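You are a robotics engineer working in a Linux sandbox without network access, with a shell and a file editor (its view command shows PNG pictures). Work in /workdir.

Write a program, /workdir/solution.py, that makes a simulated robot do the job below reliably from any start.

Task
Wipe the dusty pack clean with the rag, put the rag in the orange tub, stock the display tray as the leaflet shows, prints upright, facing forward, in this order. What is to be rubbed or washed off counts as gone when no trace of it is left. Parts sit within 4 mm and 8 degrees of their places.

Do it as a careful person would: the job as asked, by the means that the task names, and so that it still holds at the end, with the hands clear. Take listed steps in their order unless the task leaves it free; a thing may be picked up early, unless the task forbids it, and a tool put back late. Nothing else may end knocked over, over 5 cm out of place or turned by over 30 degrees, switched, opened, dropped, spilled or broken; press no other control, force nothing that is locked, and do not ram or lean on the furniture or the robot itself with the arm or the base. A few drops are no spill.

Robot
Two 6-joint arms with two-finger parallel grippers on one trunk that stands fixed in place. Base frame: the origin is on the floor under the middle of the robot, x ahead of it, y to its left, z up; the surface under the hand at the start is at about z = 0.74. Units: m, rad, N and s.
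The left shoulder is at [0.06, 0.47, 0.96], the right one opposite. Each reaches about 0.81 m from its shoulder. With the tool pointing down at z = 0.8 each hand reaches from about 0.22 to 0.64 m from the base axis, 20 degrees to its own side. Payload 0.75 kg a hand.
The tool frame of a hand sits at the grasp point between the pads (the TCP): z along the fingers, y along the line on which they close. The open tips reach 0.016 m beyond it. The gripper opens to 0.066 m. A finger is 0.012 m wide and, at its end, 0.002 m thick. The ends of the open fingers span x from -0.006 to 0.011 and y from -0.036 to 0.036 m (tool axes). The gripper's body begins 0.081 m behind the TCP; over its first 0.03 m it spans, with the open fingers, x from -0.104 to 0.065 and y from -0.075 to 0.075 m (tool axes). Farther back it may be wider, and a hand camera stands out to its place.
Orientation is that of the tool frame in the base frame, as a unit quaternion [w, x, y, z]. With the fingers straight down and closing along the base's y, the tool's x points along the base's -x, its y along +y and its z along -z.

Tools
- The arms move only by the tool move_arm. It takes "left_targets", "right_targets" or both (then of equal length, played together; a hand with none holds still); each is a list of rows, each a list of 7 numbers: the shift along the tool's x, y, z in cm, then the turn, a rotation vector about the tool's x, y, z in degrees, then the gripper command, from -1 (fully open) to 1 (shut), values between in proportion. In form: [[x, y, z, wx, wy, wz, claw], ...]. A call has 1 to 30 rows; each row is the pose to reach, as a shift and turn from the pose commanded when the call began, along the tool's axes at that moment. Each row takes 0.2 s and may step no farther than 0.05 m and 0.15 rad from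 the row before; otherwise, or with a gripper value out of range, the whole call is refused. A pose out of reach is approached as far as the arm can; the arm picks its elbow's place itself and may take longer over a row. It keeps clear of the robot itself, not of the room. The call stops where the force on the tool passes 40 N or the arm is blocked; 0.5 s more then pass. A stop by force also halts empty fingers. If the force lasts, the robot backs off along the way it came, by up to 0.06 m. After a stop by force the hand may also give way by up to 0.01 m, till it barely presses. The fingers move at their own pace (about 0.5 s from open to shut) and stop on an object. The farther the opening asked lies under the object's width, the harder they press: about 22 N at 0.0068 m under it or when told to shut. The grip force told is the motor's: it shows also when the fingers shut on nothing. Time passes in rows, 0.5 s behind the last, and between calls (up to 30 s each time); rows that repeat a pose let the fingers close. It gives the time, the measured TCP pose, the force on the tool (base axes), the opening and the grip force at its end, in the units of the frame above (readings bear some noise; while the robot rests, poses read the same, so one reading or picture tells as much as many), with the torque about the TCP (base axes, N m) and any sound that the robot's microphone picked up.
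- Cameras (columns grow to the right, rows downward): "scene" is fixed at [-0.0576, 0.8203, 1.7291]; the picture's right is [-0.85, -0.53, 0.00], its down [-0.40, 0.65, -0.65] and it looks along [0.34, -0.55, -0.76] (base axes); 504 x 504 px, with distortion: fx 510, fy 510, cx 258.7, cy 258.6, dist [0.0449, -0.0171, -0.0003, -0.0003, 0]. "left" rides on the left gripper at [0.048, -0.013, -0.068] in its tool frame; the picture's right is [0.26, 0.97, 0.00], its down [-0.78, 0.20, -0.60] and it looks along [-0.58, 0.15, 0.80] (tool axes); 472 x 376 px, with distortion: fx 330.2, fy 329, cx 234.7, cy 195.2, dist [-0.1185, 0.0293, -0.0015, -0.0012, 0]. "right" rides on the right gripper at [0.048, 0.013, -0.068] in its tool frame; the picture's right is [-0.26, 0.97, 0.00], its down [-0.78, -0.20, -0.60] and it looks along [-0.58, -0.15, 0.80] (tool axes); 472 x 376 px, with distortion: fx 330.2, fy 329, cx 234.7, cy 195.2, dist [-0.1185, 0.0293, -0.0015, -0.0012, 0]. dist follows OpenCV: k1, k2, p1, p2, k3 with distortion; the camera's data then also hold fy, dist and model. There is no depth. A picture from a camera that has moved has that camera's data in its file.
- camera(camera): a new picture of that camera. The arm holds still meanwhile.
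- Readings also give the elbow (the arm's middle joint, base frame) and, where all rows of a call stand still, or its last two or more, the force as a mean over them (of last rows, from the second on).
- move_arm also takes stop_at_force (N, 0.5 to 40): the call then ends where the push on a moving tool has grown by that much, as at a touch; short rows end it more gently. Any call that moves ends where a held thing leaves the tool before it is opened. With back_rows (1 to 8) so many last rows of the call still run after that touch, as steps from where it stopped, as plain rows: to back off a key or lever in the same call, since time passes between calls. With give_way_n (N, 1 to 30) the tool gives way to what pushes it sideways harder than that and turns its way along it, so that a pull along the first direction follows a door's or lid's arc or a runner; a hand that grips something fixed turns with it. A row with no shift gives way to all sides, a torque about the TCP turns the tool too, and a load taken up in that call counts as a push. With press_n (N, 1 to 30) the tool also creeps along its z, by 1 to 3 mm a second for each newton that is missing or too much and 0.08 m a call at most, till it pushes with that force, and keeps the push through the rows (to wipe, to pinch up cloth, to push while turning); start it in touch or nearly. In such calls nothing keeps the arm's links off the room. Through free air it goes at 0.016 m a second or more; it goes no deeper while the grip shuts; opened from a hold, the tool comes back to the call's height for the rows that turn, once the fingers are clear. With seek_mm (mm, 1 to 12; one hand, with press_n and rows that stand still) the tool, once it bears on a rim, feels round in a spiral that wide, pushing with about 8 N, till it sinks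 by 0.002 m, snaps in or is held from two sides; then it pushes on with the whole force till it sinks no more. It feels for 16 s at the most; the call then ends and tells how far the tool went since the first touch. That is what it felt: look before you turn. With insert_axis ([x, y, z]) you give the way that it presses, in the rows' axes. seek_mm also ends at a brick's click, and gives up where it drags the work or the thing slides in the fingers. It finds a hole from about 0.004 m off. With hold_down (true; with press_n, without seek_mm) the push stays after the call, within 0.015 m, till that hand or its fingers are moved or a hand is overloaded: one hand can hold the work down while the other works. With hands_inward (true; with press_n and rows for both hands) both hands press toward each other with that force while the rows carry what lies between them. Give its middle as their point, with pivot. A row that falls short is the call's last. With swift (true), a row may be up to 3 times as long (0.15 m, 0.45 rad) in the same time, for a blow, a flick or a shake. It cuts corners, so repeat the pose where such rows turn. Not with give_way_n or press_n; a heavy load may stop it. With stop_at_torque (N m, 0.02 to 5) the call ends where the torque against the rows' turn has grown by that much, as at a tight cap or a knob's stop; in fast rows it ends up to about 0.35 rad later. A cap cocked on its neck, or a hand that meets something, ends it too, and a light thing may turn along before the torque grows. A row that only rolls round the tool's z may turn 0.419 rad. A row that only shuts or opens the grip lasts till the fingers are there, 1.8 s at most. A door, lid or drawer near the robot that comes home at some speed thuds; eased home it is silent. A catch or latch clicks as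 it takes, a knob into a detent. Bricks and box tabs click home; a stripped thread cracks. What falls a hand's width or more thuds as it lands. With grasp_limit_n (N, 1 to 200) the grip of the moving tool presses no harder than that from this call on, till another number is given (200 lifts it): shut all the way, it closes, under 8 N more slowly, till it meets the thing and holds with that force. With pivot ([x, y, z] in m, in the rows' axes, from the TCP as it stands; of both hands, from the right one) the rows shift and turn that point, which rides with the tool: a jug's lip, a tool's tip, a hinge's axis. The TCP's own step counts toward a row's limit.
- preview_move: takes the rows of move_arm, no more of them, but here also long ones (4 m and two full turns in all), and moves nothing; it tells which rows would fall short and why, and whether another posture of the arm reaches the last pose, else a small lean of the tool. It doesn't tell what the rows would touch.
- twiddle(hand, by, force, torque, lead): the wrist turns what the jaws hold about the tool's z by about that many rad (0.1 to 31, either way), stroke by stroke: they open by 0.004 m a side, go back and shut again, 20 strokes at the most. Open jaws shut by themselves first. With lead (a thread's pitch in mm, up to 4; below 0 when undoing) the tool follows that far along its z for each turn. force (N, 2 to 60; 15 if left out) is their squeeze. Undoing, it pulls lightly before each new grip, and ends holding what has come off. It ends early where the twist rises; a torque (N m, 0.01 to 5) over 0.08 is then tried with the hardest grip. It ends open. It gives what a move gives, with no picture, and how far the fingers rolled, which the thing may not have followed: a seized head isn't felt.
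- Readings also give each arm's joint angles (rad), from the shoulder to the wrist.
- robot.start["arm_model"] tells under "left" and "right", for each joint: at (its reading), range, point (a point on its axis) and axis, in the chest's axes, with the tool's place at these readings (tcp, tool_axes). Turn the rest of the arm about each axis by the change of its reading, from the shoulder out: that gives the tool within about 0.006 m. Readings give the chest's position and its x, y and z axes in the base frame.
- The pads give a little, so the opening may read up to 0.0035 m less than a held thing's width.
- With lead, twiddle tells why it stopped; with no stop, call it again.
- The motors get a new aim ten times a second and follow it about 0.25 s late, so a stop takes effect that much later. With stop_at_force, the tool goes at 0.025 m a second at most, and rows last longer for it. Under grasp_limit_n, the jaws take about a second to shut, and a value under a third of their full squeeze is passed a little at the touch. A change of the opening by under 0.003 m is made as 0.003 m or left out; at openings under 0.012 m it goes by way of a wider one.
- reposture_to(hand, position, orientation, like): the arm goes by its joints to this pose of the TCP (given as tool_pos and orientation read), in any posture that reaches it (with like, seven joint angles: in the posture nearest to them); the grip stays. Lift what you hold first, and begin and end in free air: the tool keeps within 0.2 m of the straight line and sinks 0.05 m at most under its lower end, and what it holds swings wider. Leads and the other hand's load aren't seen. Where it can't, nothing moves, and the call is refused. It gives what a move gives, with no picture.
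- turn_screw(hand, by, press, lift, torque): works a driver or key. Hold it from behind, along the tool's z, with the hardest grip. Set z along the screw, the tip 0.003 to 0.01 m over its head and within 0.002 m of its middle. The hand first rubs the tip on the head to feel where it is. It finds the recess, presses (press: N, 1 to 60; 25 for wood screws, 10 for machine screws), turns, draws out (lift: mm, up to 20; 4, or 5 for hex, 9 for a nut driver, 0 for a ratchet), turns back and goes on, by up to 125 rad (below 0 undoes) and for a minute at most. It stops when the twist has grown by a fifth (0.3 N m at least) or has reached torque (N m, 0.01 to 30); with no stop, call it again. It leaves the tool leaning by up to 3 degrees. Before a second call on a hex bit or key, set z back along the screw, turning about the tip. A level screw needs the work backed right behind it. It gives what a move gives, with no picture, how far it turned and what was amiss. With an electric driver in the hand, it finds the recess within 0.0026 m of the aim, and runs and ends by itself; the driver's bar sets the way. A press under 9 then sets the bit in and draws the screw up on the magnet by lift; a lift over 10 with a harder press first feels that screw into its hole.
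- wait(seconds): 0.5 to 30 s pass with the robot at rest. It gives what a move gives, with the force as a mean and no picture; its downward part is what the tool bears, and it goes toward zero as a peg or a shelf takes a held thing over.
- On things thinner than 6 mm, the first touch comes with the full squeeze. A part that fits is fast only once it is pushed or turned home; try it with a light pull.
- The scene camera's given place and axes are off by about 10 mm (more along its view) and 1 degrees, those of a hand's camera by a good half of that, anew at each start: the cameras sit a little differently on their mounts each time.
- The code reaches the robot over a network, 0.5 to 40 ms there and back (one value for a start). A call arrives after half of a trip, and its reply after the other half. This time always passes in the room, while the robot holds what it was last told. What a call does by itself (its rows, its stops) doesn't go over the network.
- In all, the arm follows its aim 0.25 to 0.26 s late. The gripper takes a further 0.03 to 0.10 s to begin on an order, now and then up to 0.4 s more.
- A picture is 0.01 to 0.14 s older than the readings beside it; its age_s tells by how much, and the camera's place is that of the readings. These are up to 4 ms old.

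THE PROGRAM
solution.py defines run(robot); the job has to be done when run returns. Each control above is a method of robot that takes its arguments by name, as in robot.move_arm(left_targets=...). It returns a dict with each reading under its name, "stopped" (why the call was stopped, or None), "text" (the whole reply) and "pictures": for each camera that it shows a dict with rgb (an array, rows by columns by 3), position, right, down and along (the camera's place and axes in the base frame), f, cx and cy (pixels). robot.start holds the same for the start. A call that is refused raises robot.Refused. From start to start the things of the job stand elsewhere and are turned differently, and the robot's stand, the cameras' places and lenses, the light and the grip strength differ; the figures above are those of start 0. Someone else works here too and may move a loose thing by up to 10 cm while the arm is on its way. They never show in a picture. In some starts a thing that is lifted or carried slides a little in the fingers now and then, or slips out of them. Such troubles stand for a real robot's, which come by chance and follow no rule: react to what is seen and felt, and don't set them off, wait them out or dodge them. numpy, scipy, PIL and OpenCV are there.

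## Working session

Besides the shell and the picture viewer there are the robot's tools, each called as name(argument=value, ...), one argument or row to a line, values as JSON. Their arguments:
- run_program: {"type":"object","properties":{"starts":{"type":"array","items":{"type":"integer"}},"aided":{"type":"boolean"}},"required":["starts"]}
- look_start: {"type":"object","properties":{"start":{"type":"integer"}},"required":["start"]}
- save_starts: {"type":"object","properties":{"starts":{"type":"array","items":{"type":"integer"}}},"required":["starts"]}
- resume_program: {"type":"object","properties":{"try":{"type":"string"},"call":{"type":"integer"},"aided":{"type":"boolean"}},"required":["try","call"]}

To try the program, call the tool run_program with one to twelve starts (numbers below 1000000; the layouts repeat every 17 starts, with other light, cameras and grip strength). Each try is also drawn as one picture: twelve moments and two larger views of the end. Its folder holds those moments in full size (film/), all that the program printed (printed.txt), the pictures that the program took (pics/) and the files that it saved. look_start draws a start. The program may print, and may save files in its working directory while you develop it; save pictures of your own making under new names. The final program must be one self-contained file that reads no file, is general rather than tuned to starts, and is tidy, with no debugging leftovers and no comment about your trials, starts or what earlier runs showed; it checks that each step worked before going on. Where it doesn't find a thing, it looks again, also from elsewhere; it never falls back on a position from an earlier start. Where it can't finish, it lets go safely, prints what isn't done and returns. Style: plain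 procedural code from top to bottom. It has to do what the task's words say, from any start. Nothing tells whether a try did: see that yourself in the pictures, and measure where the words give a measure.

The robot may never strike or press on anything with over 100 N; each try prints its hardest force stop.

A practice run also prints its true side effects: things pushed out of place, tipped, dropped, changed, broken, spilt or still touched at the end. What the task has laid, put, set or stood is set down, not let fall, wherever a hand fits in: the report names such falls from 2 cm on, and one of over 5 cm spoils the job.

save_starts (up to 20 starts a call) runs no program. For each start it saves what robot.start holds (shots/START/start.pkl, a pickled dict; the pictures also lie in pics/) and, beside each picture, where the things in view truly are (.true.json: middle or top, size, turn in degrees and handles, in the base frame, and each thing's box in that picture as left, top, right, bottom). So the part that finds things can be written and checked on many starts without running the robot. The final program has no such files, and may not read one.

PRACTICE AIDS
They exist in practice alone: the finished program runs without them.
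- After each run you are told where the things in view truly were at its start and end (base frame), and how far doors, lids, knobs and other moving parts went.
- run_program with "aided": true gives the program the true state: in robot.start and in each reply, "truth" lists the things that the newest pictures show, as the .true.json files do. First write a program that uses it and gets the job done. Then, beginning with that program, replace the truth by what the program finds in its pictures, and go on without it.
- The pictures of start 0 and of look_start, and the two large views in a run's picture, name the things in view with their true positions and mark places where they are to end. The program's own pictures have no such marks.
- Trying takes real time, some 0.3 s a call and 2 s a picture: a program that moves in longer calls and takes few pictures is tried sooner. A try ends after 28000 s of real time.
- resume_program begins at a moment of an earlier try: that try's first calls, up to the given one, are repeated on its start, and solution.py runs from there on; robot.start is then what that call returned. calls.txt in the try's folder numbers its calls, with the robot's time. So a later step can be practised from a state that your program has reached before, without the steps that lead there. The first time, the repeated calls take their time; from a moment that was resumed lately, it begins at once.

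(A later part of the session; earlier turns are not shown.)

```bash
cd /workdir && cat src/s3_est.py
```

```text
# ---------------------------------------------------------------- what is known of arms and things

def enter(name, parent, M, spread, form=None):
    """Put a frame at M in its parent, with that spread in its 3 shifts and 3 turns."""
    if name not in S.things:
        size = len(S.x)
        S.things[name] = SimpleNamespace(at=slice(size, size + 6), form=form, arm=None)
        S.x, S.P = np.pad(S.x, (0, 6)), np.pad(S.P, (0, 6))
    thing = S.things[name]
    thing.parent, thing.pose, thing.known = parent, M, True
    S.x[thing.at] = S.P[thing.at, :] = S.P[:, thing.at] = 0
    loosen(name, spread)


def loosen(name, spread):
    at = S.things[name].at
    S.P[at, at] += np.diag(np.square(spread))


def spread_of(shifts, degrees):
    return np.r_[np.broadcast_to(shifts, 3), np.broadcast_to(degrees, 3) * DEG]


def flat(distance, degrees):
    return spread_of((distance, distance, 0), (0, 0, degrees))


def frame(name):
    """Pose of a frame, and how it twists in the room with each state of the filter."""
    if name is None:
        return np.eye(4), np.zeros((6, len(S.x)))
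    thing = S.things[name]
    M, J = frame(thing.parent)
    if thing.arm:
        flex = S.things[thing.arm + " flex"].at
        tool, points, axes = chain(thing.arm, S.q[thing.arm] + joint_errors(thing.arm, S.load[thing.arm]))
        axes = axes @ M[:3, :3].T
        J[:, thing.at] = np.vstack([np.cross(apply(M, points), axes).T, axes.T])
        J[:, flex] = J[:, thing.at] * S.load[thing.arm]
        return M @ tool, J
    M = M @ thing.pose @ nudge(S.x[thing.at])
    J[:, thing.at] = adjoint(M)
    return M, J


def where(name, within=None):
    return frame(name)[0] if within is None else inv(frame(within)[0]) @ frame(name)[0]


def joint_errors(hand, load):
    return S.x[S.things[hand + " joints"].at] + S.x[S.things[hand + " flex"].at] * load


def doubt(name, within):
    """Spread of a thing's pose against another frame, in the thing's own axes."""
    M, J = frame(name)
    J = adjoint(inv(M)) @ (J - frame(within)[1])
    return np.sqrt(np.maximum(np.diag(J @ S.P @ J.T), 0))


def hand_to(name, parent, spread):
    """From now on the thing rides with another frame."""
    (M, J), (N, K), thing = frame(name), frame(parent), S.things[name]
    F = np.eye(len(S.x))
    F[thing.at] = adjoint(inv(M)) @ (J - K)
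    S.P = F @ S.P @ F.T
    thing.parent, thing.pose, S.x[thing.at] = parent, inv(N) @ M, 0
    loosen(name, spread)


def rides_with(name, root):
    return name is not None and (name == root or rides_with(S.things[name].parent, root))


def family(root):
    return [name for name, thing in S.things.items() if thing.form and thing.known and rides_with(name, root)]


def note_arm(hand, tool):
    """Take in where the motors say the tool is; part of its error fades as the arm moves."""
    q = solve(hand, tool, S.q[hand])
    if q is not None:
        at, keep = S.things[hand].at, np.exp(-abs(q - S.q[hand]).sum() / 1.0)
        S.x[at] *= keep
        S.P[at, :] *= keep
        S.P[:, at] *= keep
        loosen(hand, spread_of(0.0004, 0.1) * np.sqrt(1 - keep ** 2))
        S.q[hand], S.load[hand] = q, gravity_torques(hand, q)


def note_reply(reply):
    S.reply = reply
    for hand in SIDE:
        note_arm(hand, read_tool(reply, hand))
        S.opening[hand] = reply[hand + "_opening"]
        for side in (-1, 1):
            S.things[f"{hand} finger {side}"].pose = shift(y=side * S.opening[hand] / 2)


def read_tool(reply, hand):
    return pose(reply[hand + "_tool_pos"], from_quaternion(reply[hand + "_orientation"]))


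def read_camera(picture):
    u, _, v = np.linalg.svd(np.array([picture["right"], picture["down"], picture["along"]]).T)
    return pose(picture["position"], u @ v)


def begin(robot):
    start = robot.start
    S.robot, S.things, S.x, S.P = robot, {}, np.zeros(0), np.zeros((0, 0))
    S.cast = dict.fromkeys(("scene", *SIDE), (0, 0))
    S.q, S.load, S.opening, S.wide, S.mount, S.floor = {}, {}, {}, {}, {}, TABLE
    S.rag_held, S.dust, S.home, S.paint, S.tumbled = False, None, {}, {}, set()
    S.goal, S.aim, S.heading, S.trim, S.grip, S.adrift = {}, {}, {}, {}, dict.fromkeys(SIDE, 0.066), set()
    enter("stand", None, np.eye(4), np.zeros(6), stand_shape())
    enter("scene camera", None, read_camera(start["pictures"]["scene"]), spread_of((0.01, 0.01, 0.02), 1))
    for hand in SIDE:
        S.q[hand] = np.delete(start[hand + "_joint angles"], 2)
        S.mount[hand] = inv(read_tool(start, hand)) @ read_camera(start["pictures"][hand])
        enter(hand + " base", None, np.eye(4), spread_of(0.005, 0.25))
        enter(hand + " flex", None, np.eye(4), np.array([0, 1.5, 1.5, 5, 5, 0]) / 1000)
        enter(hand + " joints", hand + " base", np.eye(4), np.array([1, 1, 1, 3, 3, 3]) * DEG)
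        S.things[hand + " joints"].arm = hand
        enter(hand, hand + " joints", np.eye(4), spread_of(0.0004, 0.1))
        enter(hand + " camera", hand, S.mount[hand], spread_of((0.004, 0.004, 0.008), 0.5))
        for side in (-1, 1):
            enter(f"{hand} finger {side}", hand, np.eye(4), np.zeros(6), shape("black", *finger_parts(side), step=2))
    note_reply(start)


# ---------------------------------------------------------------- pictures

BLOOM = 0.35  # pixels by which all edges of a thing may seem to lie too far out or in


def filled_in(mask):
    return cv2.morphologyEx(mask, cv2.MORPH_CLOSE, np.ones((7, 7), np.uint8))


def view_of(camera, picture):
    """A picture with its lens and, for each colour, how much every pixel has of it."""
    rgb = picture["rgb"].astype(np.float32)
    soft = cv2.GaussianBlur(rgb, (0, 0), 0.7)
    logs = np.log(soft + 6)
    blue, green = logs[..., 2] - logs[..., 0], logs[..., 1] - (logs[..., 0] + logs[..., 2]) / 2
    bright = soft.max(2)
    wood = (abs(blue + 0.52) < 0.2) & (abs(green - 0.075) < 0.06) & (bright > 110)
    if wood.mean() > 0.05:
        S.cast[camera] = np.median(blue[wood]) + 0.5, np.median(green[wood]) - 0.075
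    blue, green = blue - S.cast[camera][0], green - S.cast[camera][1]
    colours = {
        "black": ramp(bright, 95, 45),
        "grey": ramp(blue, -0.15, 0.0) * ramp(blue, 0.6, 0.45) * ramp(abs(green - 0.04), 0.14, 0.1) * ramp(bright, 70, 100),
        "white": ramp(abs(blue + 0.07), 0.2, 0.13) * ramp(abs(green), 0.14, 0.08) * ramp(bright, 90, 120),
        "blue": ramp(blue - np.interp(bright, (30, 50, 95, 135), (0.5, 0, 0, 0.6)), -0.22, 0.08) * ramp(green, -0.15, -0.05),
        "cool": ramp(blue, -0.36, -0.14) * ramp(bright, 35, 55),
        "purple": ramp(green, -0.1, -0.3) * ramp(blue, -0.45, -0.2),
        "red": ramp(green, -0.12, -0.3) * ramp(blue, -0.4, -0.7),
        "yellow": ramp(green, 0.18, 0.27) * ramp(blue, -0.4, -0.7),
        "orange": ramp(blue, -0.62, -0.8) * ramp(green, -0.25, -0.15) * ramp(green, 0.1, 0.05),
        "green": ramp(green, 0.09, 0.16) * ramp(abs(blue + 0.05), 0.35, 0.25) * ramp(bright, 60, 90),
        "label": ramp(blue, 0.2, 0.0) * ramp(green, -0.16, -0.06) * ramp(bright, 35, 55),
        "teal": ramp(blue, 0.28, 0.55) * ramp(green, -0.1, 0.05),
        "pale": ramp(blue / 2 + green, -0.16, -0.1) * ramp(blue, -0.02, -0.1) * ramp(bright, 60, 90),
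    }
    robot = ramp(bright, 95, 75) * ramp(abs(blue), 0.35, 0.25) * ramp(abs(green), 0.16, 0.1)
    colours["sign"] = filled_in(np.maximum(colours["red"], colours["yellow"]))
    colours["print"] = np.maximum(colours["teal"], colours["purple"])
    colours["paper"] = colours["label"] * ramp(blue, -0.4, -0.28) * (1 - robot)
    return SimpleNamespace(camera=camera + " camera", picture=picture, rgb=rgb, colours=colours, robot=robot,
                           covered=cv2.erode(cv2.blur(robot, (3, 3)), np.ones((5, 5))),
                           light=cv2.GaussianBlur((rgb / 255) ** 2.2, (0, 0), 0.7), size=np.array(rgb.shape[1::-1]))


def snap(camera):
    picture = S.robot.camera(camera=camera)["pictures"][camera]
    if camera in SIDE:
        note_arm(camera, read_camera(picture) @ inv(S.mount[camera]))
    return view_of(camera, picture)


def pixels(view, X):
    """Where points, given in the camera's frame, show; far outside if they do not."""
    p = view.picture
    x, y = np.moveaxis(X[..., :2] / np.maximum(X[..., 2:], 0.005), -1, 0)
    x, y = np.clip(x, -1.5, 1.5), np.clip(y, -1.5, 1.5)
    r = np.minimum(x * x + y * y, 1.5)
    k1, k2, p1, p2, k3 = p.get("dist", np.zeros(5))
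    gain = 1 + r * (k1 + r * (k2 + r * k3))
    return np.stack([p["f"] * (x * gain + 2 * p1 * x * y + p2 * (r + 2 * x * x)) + p["cx"],
                     p.get("fy", p["f"]) * (y * gain + p1 * (r + 2 * y * y) + 2 * p2 * x * y) + p["cy"]], -1)


def in_picture(view, uv, margin=0):
    return ((uv >= margin) & (uv <= view.size - 1 - margin)).all(-1)


def sample(image, uv):
    return cv2.remap(image, uv.astype(np.float32), None, cv2.INTER_LINEAR, borderMode=cv2.BORDER_REPLICATE)


def first_hits(planes, eye, rays):
    """For each ray, at what multiple of it the first of the convex parts is met."""
    gap = -(planes[..., :3] @ eye + planes[..., 3])
    rate = (rays @ planes[..., :3].reshape(-1, 3).T).reshape(len(rays), *gap.shape) + 1e-12
    t = gap / rate
    enters, leaves = np.where(rate < 0, t, -np.inf).max(2), np.where(rate > 0, t, np.inf).min(2)
    return np.where((enters < leaves) & (leaves > 0), enters, np.inf).min(1)


def hidden(view, X, skip=()):
    """Which points of the room the known things hide from the camera."""
    eye = where(view.camera)[:3, 3]
    rays, covered = X - eye, np.zeros(len(X), bool)
    for name in family_of_all():
        if name not in skip:
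            M, form = where(name), S.things[name].form
            near = norm(np.cross(unit(rays), apply(M, form.middle) - eye), axis=1) < form.radius
            if near.any():
                reach = first_hits(form.hiding, apply(inv(M), eye), rays[near] @ M[:3, :3])
                covered[near] |= reach < 1 - 0.001 / norm(rays[near], axis=1)
    return covered


def family_of_all():
    return [name for name, thing in S.things.items() if thing.form and thing.known]


def outline(view, name):
    """The samples of a thing's outline that should show, with their outward directions."""
    form, M, C = S.things[name].form, where(name), where(view.camera)
    eye = apply(inv(M), C[:3, 3])
    rays = form.points - eye
    keep = ((form.face1 * rays).sum(1) < 0) != ((form.face2 * rays).sum(1) < 0)
    uv = pixels(view, apply(inv(C) @ M, form.points))
    keep &= in_picture(view, uv, 3)
    if form.colour != "black":
        keep &= sample(view.covered, uv[None])[0] < 0.8
    if form.printed:
        keep &= abs(unit(rays)[:, 1]) > 0.3
    index = np.nonzero(keep)[0]
    rays, far = rays[index], norm(rays[index], axis=1)
    out = unit(np.cross(form.along[index], rays))
    out *= np.sign((out * (form.face1 + form.face2)[index]).sum(1))[:, None]
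    keep = first_hits(form.planes, eye, rays) > 1 - 0.0004 / far
    for angle in (0.002, 0.008):
        keep &= np.isinf(first_hits(form.planes[:len(form.outlined)], eye, rays + out * far[:, None] * angle))
    index, out, far = index[keep], out[keep], far[keep, None]
    keep = np.ones(len(index), bool)
    for angle in (-0.008, 0.008):
        keep &= ~hidden(view, apply(M, form.points[index] + out * far * angle), [name])
    return form.points[index[keep]], form.along[index[keep]], out[keep]


def find_edges(view, name, samples, span):
    """Look along each sample's normal for the rim of the thing's colour.

    Gives the normals, how far out the rim lies in pixels, and how clear it is."""
    points, along, out = samples
    to_camera = where(name, view.camera)
    uv, ahead, beside = pixels(view, apply(to_camera, [points, points + along * 1e-4, points + out * 1e-4]))
    normal = unit((ahead - uv)[:, ::-1] * (1, -1))
    normal *= np.sign((normal * (beside - uv)).sum(1))[:, None]
    steps = np.arange(-span - 3, span + 3.1, 0.5)
    line = uv[:, None] + steps[:, None] * normal[:, None]
    has, light = sample(view.colours[S.things[name].form.colour], line), sample(view.light, line)
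    slope = norm(light[:, 7:-5] - light[:, 5:-7], axis=2) + 1e-6
    drop = np.clip(np.maximum(has[:, :-12], has[:, 3:-9]) - np.minimum(has[:, 12:], has[:, 9:-3]), 0, 1)
    if span <= 3:
        contrast = slope / (norm(light[:, 6:-6], axis=2) + 0.03)
        drop = np.maximum(drop, 0.5 * has[:, 2:-10] * ramp(contrast, 0.05, 0.12))
    drop *= in_picture(view, line[:, 6:-6], 2)
    steps, row = steps[6:-6], np.arange(len(uv))[:, None]
    best = (drop ** 2 * np.sqrt(slope / slope.max(1, keepdims=True)) * np.exp(-0.5 * (steps / span) ** 2)).argmax(1)
    clear, best = drop[row[:, 0], best], best.astype(float)
    for _ in range(2):
        around = np.clip(best.round().astype(int)[:, None] + np.arange(-3, 4), 0, len(steps) - 1)
        weight = (slope[row, around] / slope[row, around].max(1, keepdims=True)) ** 3
        best = (weight * around).sum(1) / weight.sum(1)
    return normal, steps[0] + best / 2, np.where(clear > 0.3, clear, 0)


def adjust(view, names, spans):
    """Correct the filter so that the outlines of these things lie on the picture's edges.

    Gives how surprising the correction was, as a squared number of spreads."""
    before, size = S.x.copy(), len(S.x)
    for k, span in enumerate(spans):
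        if k == 0 or (span != spans[k - 1] and spans[k - 1] > 4):
            samples = {name: outline(view, name) for name in names}
        C, K = frame(view.camera)
        H, pull = np.zeros((size, size)), np.zeros(size)
        for name in names:
            if len(samples[name][0]):
                M, J = frame(name)
                normal, offset, clear = find_edges(view, name, samples[name], span)
                X = apply(inv(C) @ M, samples[name][0])
                slope = np.c_[normal, -(normal * X[:, :2]).sum(1) / X[:, 2]] * view.picture["f"] / X[:, 2:]
                slope = slope @ (inv(M) @ C)[:3, :3].T
                rows = np.c_[slope, np.cross(samples[name][0], slope), np.ones(len(X))]
                noise = max(0.7, span / 4)
                weight = clear / noise ** 2 / (1 + (offset / noise) ** 2)
                h, g = rows.T @ (rows * weight[:, None]), rows.T @ (weight * offset)
                floor = inv(np.eye(7) + h @ np.diag(np.r_[spread_of(0.0001, 0.05), BLOOM] ** 2))[:6]
                J = adjoint(inv(M)) @ (J - K)
                H += J.T @ floor @ h[:, :6] @ J
                pull += J.T @ floor @ g
        gain = inv(np.eye(size) + H @ S.P)
        force = gain @ (pull + H @ (S.x - before))
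        S.x = before + S.P @ force
    S.P = S.P @ gain
    S.P = (S.P + S.P.T) / 2
    return force @ (S.x - before)


def agreement(view, names):
    """How many outline samples of these things should show, and the share that does."""
    fits = [np.zeros(0)]
    for name in names:
        samples = outline(view, name)
        if len(samples[0]):
            _, offset, clear = find_edges(view, name, samples, 3)
            slack = S.things[name].form.slack * view.picture["f"] / norm(where(name, view.camera)[:3, 3])
            fits.append((clear > 0) & (abs(offset) < 1.2 + slack))
    fits = np.concatenate(fits)
    return len(fits), fits.sum() / max(len(fits), 1)


def remember():
    return S.x.copy(), S.P.copy(), {name: dict(vars(thing)) for name, thing in S.things.items()}


def restore(memory):
    S.x, S.P = memory[0].copy(), memory[1].copy()
    for name, fields in memory[2].items():
        vars(S.things[name]).update(fields)


def spans_for(view, members):
    """Search widths in pixels, from what is in doubt down to the finest."""
    widest = 0
    for name in members:
        spread, form = doubt(name, view.camera), S.things[name].form
        far = max(norm(apply(where(name, view.camera), form.middle)), 0.08)
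        lever = norm(form.middle) + form.radius / 2
        widest = max(widest, 2.5 * (spread[:3].max() + lever * spread[3:].max()) * view.picture["f"] / far)
    return [span for span in (40, 40, 28, 20, 14, 10, 10, 7, 5, 5) if span < widest + 3] + [3, 3, 3]


def lock_on(view, name, members, least, spans=None):
    """Fit the members' outlines, and keep the result only if the picture bears it out."""
    memory = remember()
    surprise = adjust(view, members, spans or spans_for(view, members))
    count, share = agreement(view, members)
    if count >= least and share >= 0.64 and surprise < 30 + 3 * len(members):
        return count * share
    restore(memory)
    return 0


def grid(*axes):
    return np.stack(np.meshgrid(*axes), -1).reshape(-1, len(axes))


def steps_to(reach, step):
    return np.arange(-round(reach / step), round(reach / step) + 1) * step


def best_matches(view, root, names, turns, shifts, width):
    """Turns and shifts in the root's frame, ranked by how well the things' colours then end at their outlines."""
    to_camera, sides, found = where(root, view.camera), [], []
    for name in names:
        points, _, out = outline(view, name)
        sides += [(view.colours[S.things[name].form.colour], sign, apply(where(name, root), points - sign * width * out))
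                  for sign in (-1, 1) if len(points)]
    for R in turns if sides else ():
        score = sum(sign * sample(colour, pixels(view, apply(to_camera, apply(R, X) + shifts[:, None]))).sum(1)
                    for colour, sign, X in sides)
        found.append((score.max(), pose(shifts[score.argmax()]) @ R))
    return [D for _, D in sorted(found, key=lambda entry: -entry[0])]


def search(view, name, members, reach, yaws, cell):
    """The best places and yaws of a standing thing, by the colours of its members' silhouettes."""
    root, C = where(name), where(view.camera)
    eye, steps, found = C[:3, 3], np.round(np.broadcast_to(reach, 2) / cell).astype(int), []
    upright = on_table(*root[:2, 3], 0)
    layers = []
    for member in members:
        form, inside = S.things[member].form, where(member, name)
        corners = [apply(inside, part) for part in form.sought]
        height = TABLE + np.vstack(corners)[:, 2].mean()
        half = int((1.15 * norm(np.vstack(corners)[:, :2], axis=1).max() + 0.04) / cell)
        gx, gy = np.meshgrid(*(np.arange(-n - half, n + half + 1) * cell for n in steps), indexing="ij")
        X = np.stack([gx + root[0, 3], gy + root[1, 3], np.full(gx.shape, height)], -1)
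        uv = pixels(view, apply(inv(C), X))
        has = sample(view.colours[form.colour], uv) * in_picture(view, uv)
        lacks = (1 - has) * (1 - sample(view.robot, uv)) * in_picture(view, uv)
        layers.append((corners, height, half, has.astype(np.float32), (has - form.strict * lacks).astype(np.float32)))
    for yaw in yaws:
        score = 0
        for corners, height, half, has, evidence in layers:
            mask = np.zeros((2 * half + 1, 2 * half + 1), np.uint8)
            for part in corners:
                rays = apply(upright @ rz(yaw), part) - eye
                spots = (eye + rays * (height - eye[2]) / np.minimum(rays[:, 2:], -0.02) - root[:3, 3]) / cell + half
                cv2.fillConvexPoly(mask, cv2.convexHull((spots[:, 1::-1] * 16).astype(np.int32)), 1, shift=4)
            ring = cv2.dilate(mask, np.ones((7, 7), np.uint8)) - cv2.dilate(mask, np.ones((3, 3), np.uint8))
            score += (cv2.matchTemplate(evidence, mask.astype(np.float32), cv2.TM_CCORR)
                      - form.apart * cv2.matchTemplate(has, ring.astype(np.float32), cv2.TM_CCORR)) / max(mask.sum(), 1)
        spot = np.unravel_index(score.argmax(), score.shape)
        found.append((score.max() / len(layers), *(root[:2, 3] + (np.array(spot) - steps) * cell), yaw))
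    return sorted(found, reverse=True)


def fingers(hand):
    return [f"{hand} finger {side}" for side in (-1, 1)]
```

```bash
cd /workdir && cat src/s4_motion.py src/s5_find.py
```

```text
# ---------------------------------------------------------------- room for the arms

def skin(x0, x1, y0, y1, z0, z1, gap=14):
    """Points on a box given in mm."""
    axes = [np.linspace(a, b, int(np.ceil((b - a) / gap)) + 1) for a, b in ((x0, x1), (y0, y1), (z0, z1))]
    grid = np.stack(np.meshgrid(*axes), -1).reshape(-1, 3)
    return grid[((grid == (x0, y0, z0)) | (grid == (x1, y1, z1))).any(1)] / 1000


BODY = {hand: np.vstack([skin(-20, 20, -75, 75, -112, -81), skin(-106, -50, -23, 23, -150, -108),
                         skin(30, 64, -13 * side - 12, -13 * side + 12, -88, -64),
                         skin(-32, 32, -28, 28, -215, -81, 20)]) for hand, side in SIDE.items()}
FINGER = np.array([(x, y, z) for z in (16, 8, 0, -10, -22, -36, -50, -66, -80) for t in [min(16 - z, 80) / 46]
                   for x in (-1.5 - 16 * t, 3.5 - 3 * t, 8.6 + 9.3 * t) for y in (4.3 * t, 1.6 + 20 * t)]) / 1000


def true_tool(hand, q):
    M = chain(hand, q + joint_errors(hand, gravity_torques(hand, q)))[0]
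    return where(hand + " base") @ M @ nudge(S.x[S.things[hand].at])


def angles_for(hand, M, near=None):
    """Motor angles that truly bring the tool to M, or None."""
    q = solve(hand, inv(where(hand + " base")) @ M @ inv(nudge(S.x[S.things[hand].at])), near)
    if q is not None:
        q = q - joint_errors(hand, gravity_torques(hand, q))
        if (q > LOWEST + 0.04).all() and (q < HIGHEST - 0.02).all() and 0.42 < q[2] < 2.85 and q[4] > 0.12:
            return q
    return None


def hand_points(hand, opening, load=True):
    """Points, in the tool's frame, on the hand and on what it holds."""
    points = [BODY[hand]] + [(FINGER + (0, opening / 2, 0)) * (1, side, 1) for side in (-1, 1)]
    for name in family(hand) if load else []:
        if name not in fingers(hand):
            points.append(apply(where(name, hand), S.things[name].form.skin))
    return np.vstack(points)


def obstacles(hand, skip=(), arms=True):
    """What stands in this hand's way: the things it does not hold, and the other arm."""
    things = [(inv(where(name)), S.things[name].form) for name in family_of_all()
              if name not in (*skip, *fingers(OTHER[hand])) and not rides_with(name, hand)]
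    return things, arm_points(OTHER[hand], S.q[OTHER[hand]], S.opening[OTHER[hand]]) if arms else None


def arm_points(hand, q, opening):
    """Points on a hand, and points along the middle of its arm's links."""
    joints = chain(hand, q)[1]
    return (apply(true_tool(hand, q), hand_points(hand, opening, False)),
            np.vstack([np.linspace(joints[0], joints[2], 9), np.linspace(joints[2], joints[4], 11)]))


def clearance(hand, q, points, around, close=0.0):
    """The least distance of the hand and forearm from the table and the obstacles.

    The ends of the fingers may come closer than the rest by that much."""
    things, other = around
    joints = chain(hand, q)[1]
    X = np.vstack([apply(true_tool(hand, q), points), np.linspace(joints[2], joints[4], 11)])
    thick = np.r_[-close * (points[:, 2] > -0.04), np.full(11, 0.04)]
    least = min((X[:, 2] - thick).min() - S.floor, cdist(X[:-11], np.linspace(joints[0], joints[2], 7)).min() - 0.05)
    for into, form in things:
        local = apply(into, X)
        near = norm(local - form.middle, axis=1) - thick < form.radius + min(least, 0.04)
        if near.any():
            gaps = (form.solid[..., :3] @ local[near].T + form.solid[..., 3:]).max(1).min(0)
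            least = min(least, (gaps - thick[near]).min())
    if other:
        least = min(least, (cdist(X, other[1]).min(1) - thick).min() - 0.04)
        if norm(X.mean(0) - other[0].mean(0)) < 0.5:
            least = min(least, (cdist(X, other[0]).min(1) - thick).min() - 0.003)
    return least


# ---------------------------------------------------------------- moving

SAG = np.array([0, 2.7, 3, 14, 11, 0]) / 1000
FRICTION = np.array([5, 3, 2.5, 2.3, 1.8, 5]) / 1000
LOADED_FRICTION = np.array([0, 1.2, 1.3, 0, 0, 0]) / 1000


def aim_for(hand, q):
    """The angles to command so that the soft joints come to rest at q."""
    load = gravity_torques(hand, q)
    return q - SAG * load + S.heading[hand] * (FRICTION + LOADED_FRICTION * abs(load)) + S.trim[hand]


def take_control(hand):
    """Command the pose the hand is in, so that the command is known."""
    S.goal[hand], S.heading[hand], S.trim[hand] = S.q[hand].copy(), np.zeros(6), np.zeros(6)
    aim = aim_for(hand, S.q[hand])
    S.aim[hand] = chain(hand, aim)[0]
    try:
        note_reply(S.robot.reposture_to(hand=hand, position=S.aim[hand][:3, 3].tolist(),
                                        orientation=to_quaternion(S.aim[hand]), like=np.insert(aim, 2, 0).tolist()))
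        S.adrift.discard(hand)
    except S.robot.Refused:
        S.adrift.add(hand)


def send(hand, aims, grips=None, **options):
    """Play tool poses as rows, cut to the size and number that a call takes."""
    rows, last = [], S.aim[hand]
    for aim, opening in zip(aims, grips or [S.grip[hand]] * len(aims)):
        d = nudge_of(inv(last) @ aim)
        count = int(max(norm(d[:3]) / 0.048, norm(d[3:]) / 0.14)) + 1
        rows += [(last @ nudge(d * (k + 1) / count), opening) for k in range(count)]
        last = aim
    while rows:
        targets = []
        while rows and len(targets) < 30:
            d = nudge_of(inv(S.aim[hand]) @ rows[0][0])
            if norm(d[3:]) > 2.8:
                break
            last, S.grip[hand] = rows.pop(0)
            targets.append([*(d[:3] * 100).tolist(), *(d[3:] / DEG).tolist(), 1 - S.grip[hand] / 0.033])
        reply = S.robot.move_arm(**{hand + "_targets": targets}, **options)
        S.aim[hand] = last
        note_reply(reply)
        if reply["stopped"] or "out of reach" in reply["text"]:
            take_control(hand)
            if "left the tool" in reply["text"]:
                raise Dropped(hand)
            raise Trouble(f"the {hand} arm stopped: {reply['stopped'] or 'out of reach'}")
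    if hand in S.adrift:
        take_control(hand)


def follow(hand, path, opening=None):
    """Run through motor angles, one set a row."""
    aims = []
    for q in path:
        step = q - S.goal[hand]
        S.heading[hand] = np.clip(S.heading[hand] + step / 0.0015, -1, 1)
        S.trim[hand] *= np.exp(-abs(step).sum() / 0.3)
        S.goal[hand] = q
        aims.append(chain(hand, aim_for(hand, q))[0])
    send(hand, aims, None if opening is None else [opening] * len(aims))


def set_grip(hand, opening):
    send(hand, [S.aim[hand]] * 2, [opening] * 2)


def pinch(hand, force):
    """Shut the fingers with at most that force; gives the opening they stop at."""
    S.wide[hand] = S.grip[hand]
    send(hand, [S.aim[hand]] * 2, [0] * 2, grasp_limit_n=force)
    return S.opening[hand]


def line(hand, goal, speed, start=None):
    """Motor angles along a straight line of the tool, or None where it leaves the reach."""
    q = S.goal[hand] if start is None else start
    A = true_tool(hand, q)
    d = nudge_of(inv(A) @ goal)
    count = int(max(norm(d[:3]), 0.25 * norm(d[3:])) / (0.2 * speed)) + 1
    path = [q]
    for k in range(count):
        M = A @ nudge(d * (k + 1) / count)
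        inward = unit(SHOULDER[hand] - apply(M, (0, 0, -HAND)))
        for short in (0, 0.001, 0.002, 0.004, 0.007):
            q = angles_for(hand, pose(short * inward) @ M, path[-1])
            if q is not None:
                break
        if q is None or abs(q - path[-1]).max() > 0.5:
            return None
        path.append(q)
    return path[1:]


def glide(hand, goals, speed=0.06, opening=None):
    """Move the tool in straight lines through true poses."""
    path = [S.goal[hand]]
    for goal in goals:
        part = line(hand, goal, speed, path[-1])
        if part is None:
            raise Trouble(f"the {hand} arm cannot reach that far")
        path += part
    follow(hand, path[1:], opening)


def settle(hand, goal, point=(0, 0, 0), within=0.0012, tries=4):
    """Correct the joints until a point that rides with the tool is where the goal puts it."""
    for k in range(tries + 1):
        miss = norm(apply(where(hand), point) - apply(goal, point))
        q = angles_for(hand, goal, S.goal[hand])
        if miss < within or k == tries or q is None:
            return miss
        error = q - S.q[hand]
        reverse = (error * S.heading[hand] < 0) & (abs(error) > 0.002)
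        S.heading[hand] = np.where(reverse, np.sign(error), S.heading[hand])
        S.trim[hand] += np.clip(np.where(reverse, 0.3, 0.7) * (S.goal[hand] - S.q[hand]), -0.015, 0.015)
        S.goal[hand] = q
        send(hand, [chain(hand, aim_for(hand, q))[0]])


def swing(corners):
    """Motor angles along straight lines in joint space, gentle at the ends of each."""
    path = []
    for a, b in zip(corners, corners[1:]):
        count = int(max(abs(b - a)[:3].max() / 0.055, abs(b - a)[3:].sum() / 0.12)) + 1
        path += [a + (b - a) * (k + 1) / count for k in range(count)]
    return path


def route(hand, q, opening=None, margin=0.02):
    """A clear way to these motor angles, over the things if need be; None if there is none."""
    start = S.goal[hand]
    points = hand_points(hand, max(S.opening[hand], opening or 0))
    around = obstacles(hand)
    ends = [clearance(hand, end, points, around) - 0.002 for end in (start, q)]
    up, fold = np.array([0, -1, 0, 0, 1, 0]), np.array([0, -1, 0.8, 0, 0.2, 0])
    for rise in [up * 0, up * 0.1, up * 0.2, fold * 0.3, up * 0.35, fold * 0.3 + up * 0.2, up * 0.5, fold * 0.6 + up * 0.3]:
        lifted = [np.clip(end + rise, LOWEST + 0.1, HIGHEST - 0.05) for end in (start, q)]
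        path = swing([start, *lifted, q] if rise.any() else [start, q])
        for k, step in enumerate(path):
            need = min(margin, ends[0] + 0.04 * abs(step - start).max(), ends[1] + 0.04 * abs(step - q).max())
            if clearance(hand, step, points, around) < need:
                break
        else:
            return path
    return None


def travel(hand, M, opening=None):
    q = angles_for(hand, M)
    for margin in (0.02, 0.012, 0.005) if q is not None else ():
        path = route(hand, q, opening, margin)
        if path:
            return follow(hand, path, opening)
    raise Trouble(f"no clear way for the {hand} arm")


def resting(hand):
    return shift(0.33, 0.47 * SIDE[hand], 1.06) @ DOWN


def park(hand):
    if abs(where(hand) - resting(hand)).max() > 0.05:
        travel(hand, resting(hand))


def withdraw(hand):
    """Open an empty hand and take it out from among the things."""
    if S.grip[hand] == 0:
        set_grip(hand, S.wide[hand])
    if clearance(hand, S.goal[hand], hand_points(hand, S.opening[hand]), obstacles(hand)) < 0.02:
        follow(hand, line(hand, where(hand) @ shift(z=-0.05), 0.06) or line(hand, shift(z=0.04) @ where(hand), 0.06) or [])
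    park(hand)


def slant(azimuth, dip):
    """The direction with that bearing, that many degrees below the level."""
    return np.array([np.cos(azimuth) * np.cos(dip * DEG), np.sin(azimuth) * np.cos(dip * DEG), -np.sin(dip * DEG)])


def strain(q):
    """How awkward a posture is."""
    return (4 * max(0.9 - q[2], 0) + 2 * max(0.5 - q[4], 0) + 2 * max(q[4] - 1.9, 0)
            + max(abs(q[3]) - 1.0, 0) + 2 * max(abs(q[5]) - 2.4, 0))


def aim_camera(hand, target, distance, direction, opening=0.066):
    """Bring the hand's camera to see the target along that direction, clear of the fingers."""
    C = where(hand + " camera", hand)
    sight = C[:3, :3] @ unit(np.array([0, -0.2 if opening > 0.05 else -0.33, 1]))
    axis = np.cross(sight, direction)
    level = turn(unit(axis) * np.arctan2(norm(axis), sight @ direction))
    choices = []
    for roll in np.arange(0, 360, 15) * DEG:
        R = turn(direction * roll) @ level
        q = angles_for(hand, pose(target - distance * direction - R @ C[:3, 3], R))
        if q is not None:
            choices.append((strain(q) + 0.25 * abs(q - S.goal[hand]).sum() + 2 * R[2, 2], tuple(q)))
    points, around = hand_points(hand, opening), obstacles(hand)
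    for _, q in sorted(choices)[:8]:
        if clearance(hand, np.array(q), points, around) > 0.025:
            path = route(hand, np.array(q), opening)
            if path:
                follow(hand, path + path[-1:], opening if opening > 0.05 else None)
                return True
    return False



# ---------------------------------------------------------------- finding the things

ANY_YAW, FACING = np.arange(0, 360, 7.5), np.arange(-135, -44, 3)
STANDING = {  # the hand that looks, from how far, yaws to try, turns that look alike, outline samples needed
    "tray": ("right", 0.33, ANY_YAW, (0, 90, 180, 270), 100),
    "blue rack": ("right", 0.28, ANY_YAW, (0, 180), 70),
    "purple rack": ("right", 0.28, ANY_YAW, (0, 180), 70),
    "block": ("right", 0.3, FACING, (0,), 25),
    "tub": ("left", 0.28, ANY_YAW[:12], (0,), 60),
    "carton": ("left", 0.33, np.arange(-130, -25, 1.5), (0,), 60),
}
PACKS = [f"pack {k}" for k in range(8)]
CARDS = {"sign": (90, 65, 100, 150), "purple ticket": (-100, 28, 25, 60),  # holder's x, half width, plate's bottom, top
         "blue ticket": (-20, 28, 25, 60)}
INK = {"purple": "purple", "blue": "teal", "sign": "sign"}
TABLE_MIDDLE, TABLE_HALF = (0.52, -0.11), (0.32, 0.6)
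SWEEP = {"left": [(0.54, 0.2), (0.35, 0.3), (0.6, 0.42), (0.5, 0.0)],
         "right": [(0.32, -0.42), (0.45, -0.4), (0.48, -0.12), (0.58, -0.4), (0.45, -0.62), (0.33, -0.2)]}
LIKELY = 0.03


def slot(k, x=0.0):
    """How a pack rests in the k-th slot from the front of a rack, or of the carton's lane at x."""
    return shift(x, 0.036 * k - 0.0444, 0.0622) @ rx(-15.5 * DEG)


def list_things():
    """Enter every thing of the job with its shape, none of them found yet."""
    holders = [box(x - 12, x + 12, -4, 4, 12, 33) for x, *_ in CARDS.values()]
    forms = {"tray": tray_shape(), "tub": tub_shape(), "leaflet": leaflet_shape(),
             "blue rack": shape("blue", rack_parts()), "purple rack": shape("purple", rack_parts()),
             "block": shape(None, [], [box(-120, 120, -30, 30, 0, 12)] + holders),
             "carton": shape(None, [], rack_parts(-50) + rack_parts(50))}
    for name, form in forms.items():
        enter(name, None, on_table(*TABLE_MIDDLE, 0), np.zeros(6), form)
    for k, name in enumerate(PACKS):
        enter(name, "carton", slot(k % 4, 0.05 if k > 3 else -0.05),
              spread_of((0.001, 0.0007, 0.0003), (1, 0.3, 0.5)), pack_shape())
    for name, (x, *size) in CARDS.items():
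        colours = ("red", "yellow") if name == "sign" else (INK[name.split()[0]], "paper")
        S.paint[name] = card_paint(*colours, *size)
        enter(name, "block", shift(x / 1000, 0, 0.015), spread_of(0.0006, (2, 1, 1.5)),
              card_shape("sign" if name == "sign" else "cool", *size))
    for name in forms:
        mark(name, False)


def mark(root, known):
    for name, thing in S.things.items():
        if rides_with(name, root):
            thing.known = known


def members(root):
    """The parts of a thing, itself among them, whose outlines can be fitted."""
    return [name for name, thing in S.things.items() if rides_with(name, root) and thing.form and thing.form.outlined]


def held(hand):
    return [name for name in family(hand) if name not in fingers(hand)] + ["rag"] * (hand == "left" and S.rag_held)


def free_hand(hand):
    return OTHER[hand] if held(hand) else hand


def put(name, x, y, yaw, spread):
    enter(name, None, on_table(x, y, yaw), spread)
    mark(name, True)


def middle_of(name):
    return np.mean([apply(where(member), S.things[member].form.middle) for member in members(name)], 0)


def seek(view, name, reach, yaws, cell):
    """The score, place and yaw of a standing thing's best match in a view."""
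    if name == "carton":
        return search(view, name, members(name), reach, yaws * DEG, 0.002)[0]
    return search(view, name, members(name)[:1], reach, yaws * DEG, cell)[0]


def guess(view, name, reach, yaws):
    """Move a lost thing to its likeliest place in this view; gives how likely that is."""
    score, x, y, yaw = seek(view, name, reach, yaws, 0.006)
    if score > LIKELY:
        put(name, x, y, yaw, flat(0.03, 10))
        mark(name, False)
    return score


def relock(view, name, reach, degrees):
    """Fit a standing thing that may have shifted and turned by so much."""
    memory, offsets = remember(), steps_to(reach, 0.002 if reach < 0.03 else 0.004)
    turns = [rz(angle) for angle in steps_to(degrees, 1.5 if reach < 0.03 else 3) * DEG]
    for D in best_matches(view, name, members(name), turns, grid(offsets, offsets, [0]), 0.002)[:2]:
        M = where(name) @ D
        put(name, *M[:2, 3], yaw_of(M), flat(0.004, 2))
        loosen(S.things[view.camera].parent or view.camera, spread_of(0.001, 0.2))
        for pack in set(members(name)) & set(PACKS):
            loosen(pack, spread_of((0.001, 0.0004, 0.0004), (0.6, 0.3, 0.4)))
        score = lock_on(view, name, members(name), STANDING[name][4] / 2, [7, 7, 5, 5, 3, 3, 3])
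        if score:
            return score
        restore(memory)
    return 0


def acquire(view, name, reach=0.15):
    """Seek a thing round its supposed place, and fit each of the poses that look alike."""
    _, _, yaws, alike, least = STANDING[name]
    if name == "tray" and len(members(name)) > 1:
        return relock(view, name, 0.12, 24)
    _, x, y, yaw = seek(view, name, reach, yaws, 0.003)
    memory, fits = remember(), []
    for turned in alike:
        put(name, x, y, yaw + turned * DEG, flat(0.04, 20))
        spans = [5, 5, 4, 4, 3, 3, 3] if name == "carton" else [14, 14, 10, 10, 7, 7, 5, 5, 3, 3, 3]
        fits.append((lock_on(view, name, members(name), least, spans), remember()))
        restore(memory)
    score, fitted = max(fits, key=lambda fit: fit[0])
    if score:
        restore(fitted)
    return score


def look(hand, name, turned=0, dip=62, farther=1.0, target=None):
    """Aim a hand's camera at a thing, about along its bearing from the shoulder, and take a picture."""
    target = middle_of(name) if target is None else target
    bearing = np.arctan2(*(target - SHOULDER[hand])[1::-1])
    if name == "carton":
        bearing, dip = 0.7 * wrap(yaw_of(where(name)) + np.pi / 2) - 0.2, dip - 12
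    distance = STANDING[name][1] * farther if name in STANDING else 0.28 * farther
    for more, steeper, scale in ((0, 0, 1), (0, -14, 1.1), (0, 15, 1), (25, -5, 1.1), (-25, -5, 1.1), (0, 27, 1.2), (0, -22, 1.4)):
        if aim_camera(hand, target, distance * scale, slant(bearing + (turned + more) * DEG, dip + steeper)):
            break
    return snap(hand)


def find(name):
    """Find a standing thing afresh: where it was last seen, by the scene camera, or by sweeping the table."""
    hand, yaws, before = free_hand(STANDING[name][0]), STANDING[name][2], where(name)
    hints = ["last seen"] * (name in S.home) + ["scene"] * (name not in ("block", "carton")) + SWEEP[hand]
    if where(hand)[2, 3] < TABLE + 0.2:
        park(hand)
    S.floor = TABLE + 0.15
    try:
        for hint in hints:
            mark(name, False)
            if hint != "last seen":
                put(name, *(TABLE_MIDDLE if hint == "scene" else hint), -np.pi / 2, flat(0.1, 30))
                mark(name, False)
                view = snap("scene") if hint == "scene" else look(hand, name, 0, 66, 1.3, np.array([*hint, 0.8]))
                if guess(view, name, TABLE_HALF if hint == "scene" else 0.3, yaws) < LIKELY:
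                    continue
            for turned in (0, -30, 30):
                view = look(hand, name, turned)
                if acquire(view, name):
                    S.home[name] = where(name) @ inv(before) @ S.home.get(name, before)
                    return study(view, [name])
                if guess(view, name, 0.2, yaws) < LIKELY:
                    break
    finally:
        S.floor = TABLE + 0.15 * (not all(S.things[other].known for other in STANDING))
    put(name, *before[:2, 3], yaw_of(before), flat(0.03, 10))
    mark(name, False)
    raise Trouble(f"the {name} is nowhere to be seen")


def study(view, skip=()):
    """Fit all standing things that show; gives the names of those that fit."""
    return [name for name in STANDING if name in skip or (S.things[name].known and S.things[name].parent is None
            and lock_on(view, name, members(name), STANDING[name][4] / 2))]


def check(name, hand=None, turned=0, dip=62):
    """Look at a standing thing, and find it again if it is no longer where it was."""
    if not members(name):
        return
    view = look(hand or free_hand(STANDING[name][0]), name, turned, dip)
    if lock_on(view, name, members(name), STANDING[name][4] / 2) or relock(view, name, 0.016, 7):
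        study(view, [name])
    else:
        find(name)


def find_leaflet(view):
    mark("leaflet", guess(view, "leaflet", TABLE_HALF, FACING) > 0.4)


def mount_camera(hand, pictures):
    """Find from the fingers how a hand's camera sits; they alone are dark in all its pictures."""
    view = view_of(hand, {**pictures[-1], "rgb": np.max([picture["rgb"] for picture in pictures], 0)})
    enter(view.camera, hand, S.mount[hand], np.zeros(6))
    shifts = grid(steps_to(0.027, 0.0015), steps_to(0.018, 0.0015), steps_to(0.027, 0.003))
    D = best_matches(view, hand, fingers(hand), [np.eye(4)], shifts, 0.001)[0]
    enter(view.camera, hand, inv(D) @ S.mount[hand], spread_of((0.004, 0.004, 0.008), 0.4))
    adjust(view, fingers(hand), [14, 14, 10, 7, 5, 4, 3, 3])
    return agreement(view, fingers(hand))[1] > 0.9


def calibrate():
    """Learn how the hands' cameras sit."""
    start = S.robot.start
    S.floor = TABLE + 0.15
    find_leaflet(view_of("scene", start["pictures"]["scene"]))
    for hand in SIDE:
        take_control(hand)
    for hand in SIDE:
        pictures = [start["pictures"][hand]]
        for turned in (25, -25, 50):
            travel(hand, resting(hand) @ rz(turned * DEG))
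            pictures.append(snap(hand).picture)
            if mount_camera(hand, pictures):
                break


def survey():
    """Learn where everything stands, and by that how the joints are off."""
    for name in [name for name in STANDING if not S.things[name].known]:
        if name == "carton":
            park("right")
            for turned, dip in ((0, 55), (-35, 48), (30, 48)):
                check("tray", "left", turned, dip)
        find(name)
        check(name, turned=30, dip=52)
    park("left")
    view = snap("scene")
    if study(view):
        find_leaflet(view)
    S.home = {name: where(name) for name in STANDING}
```

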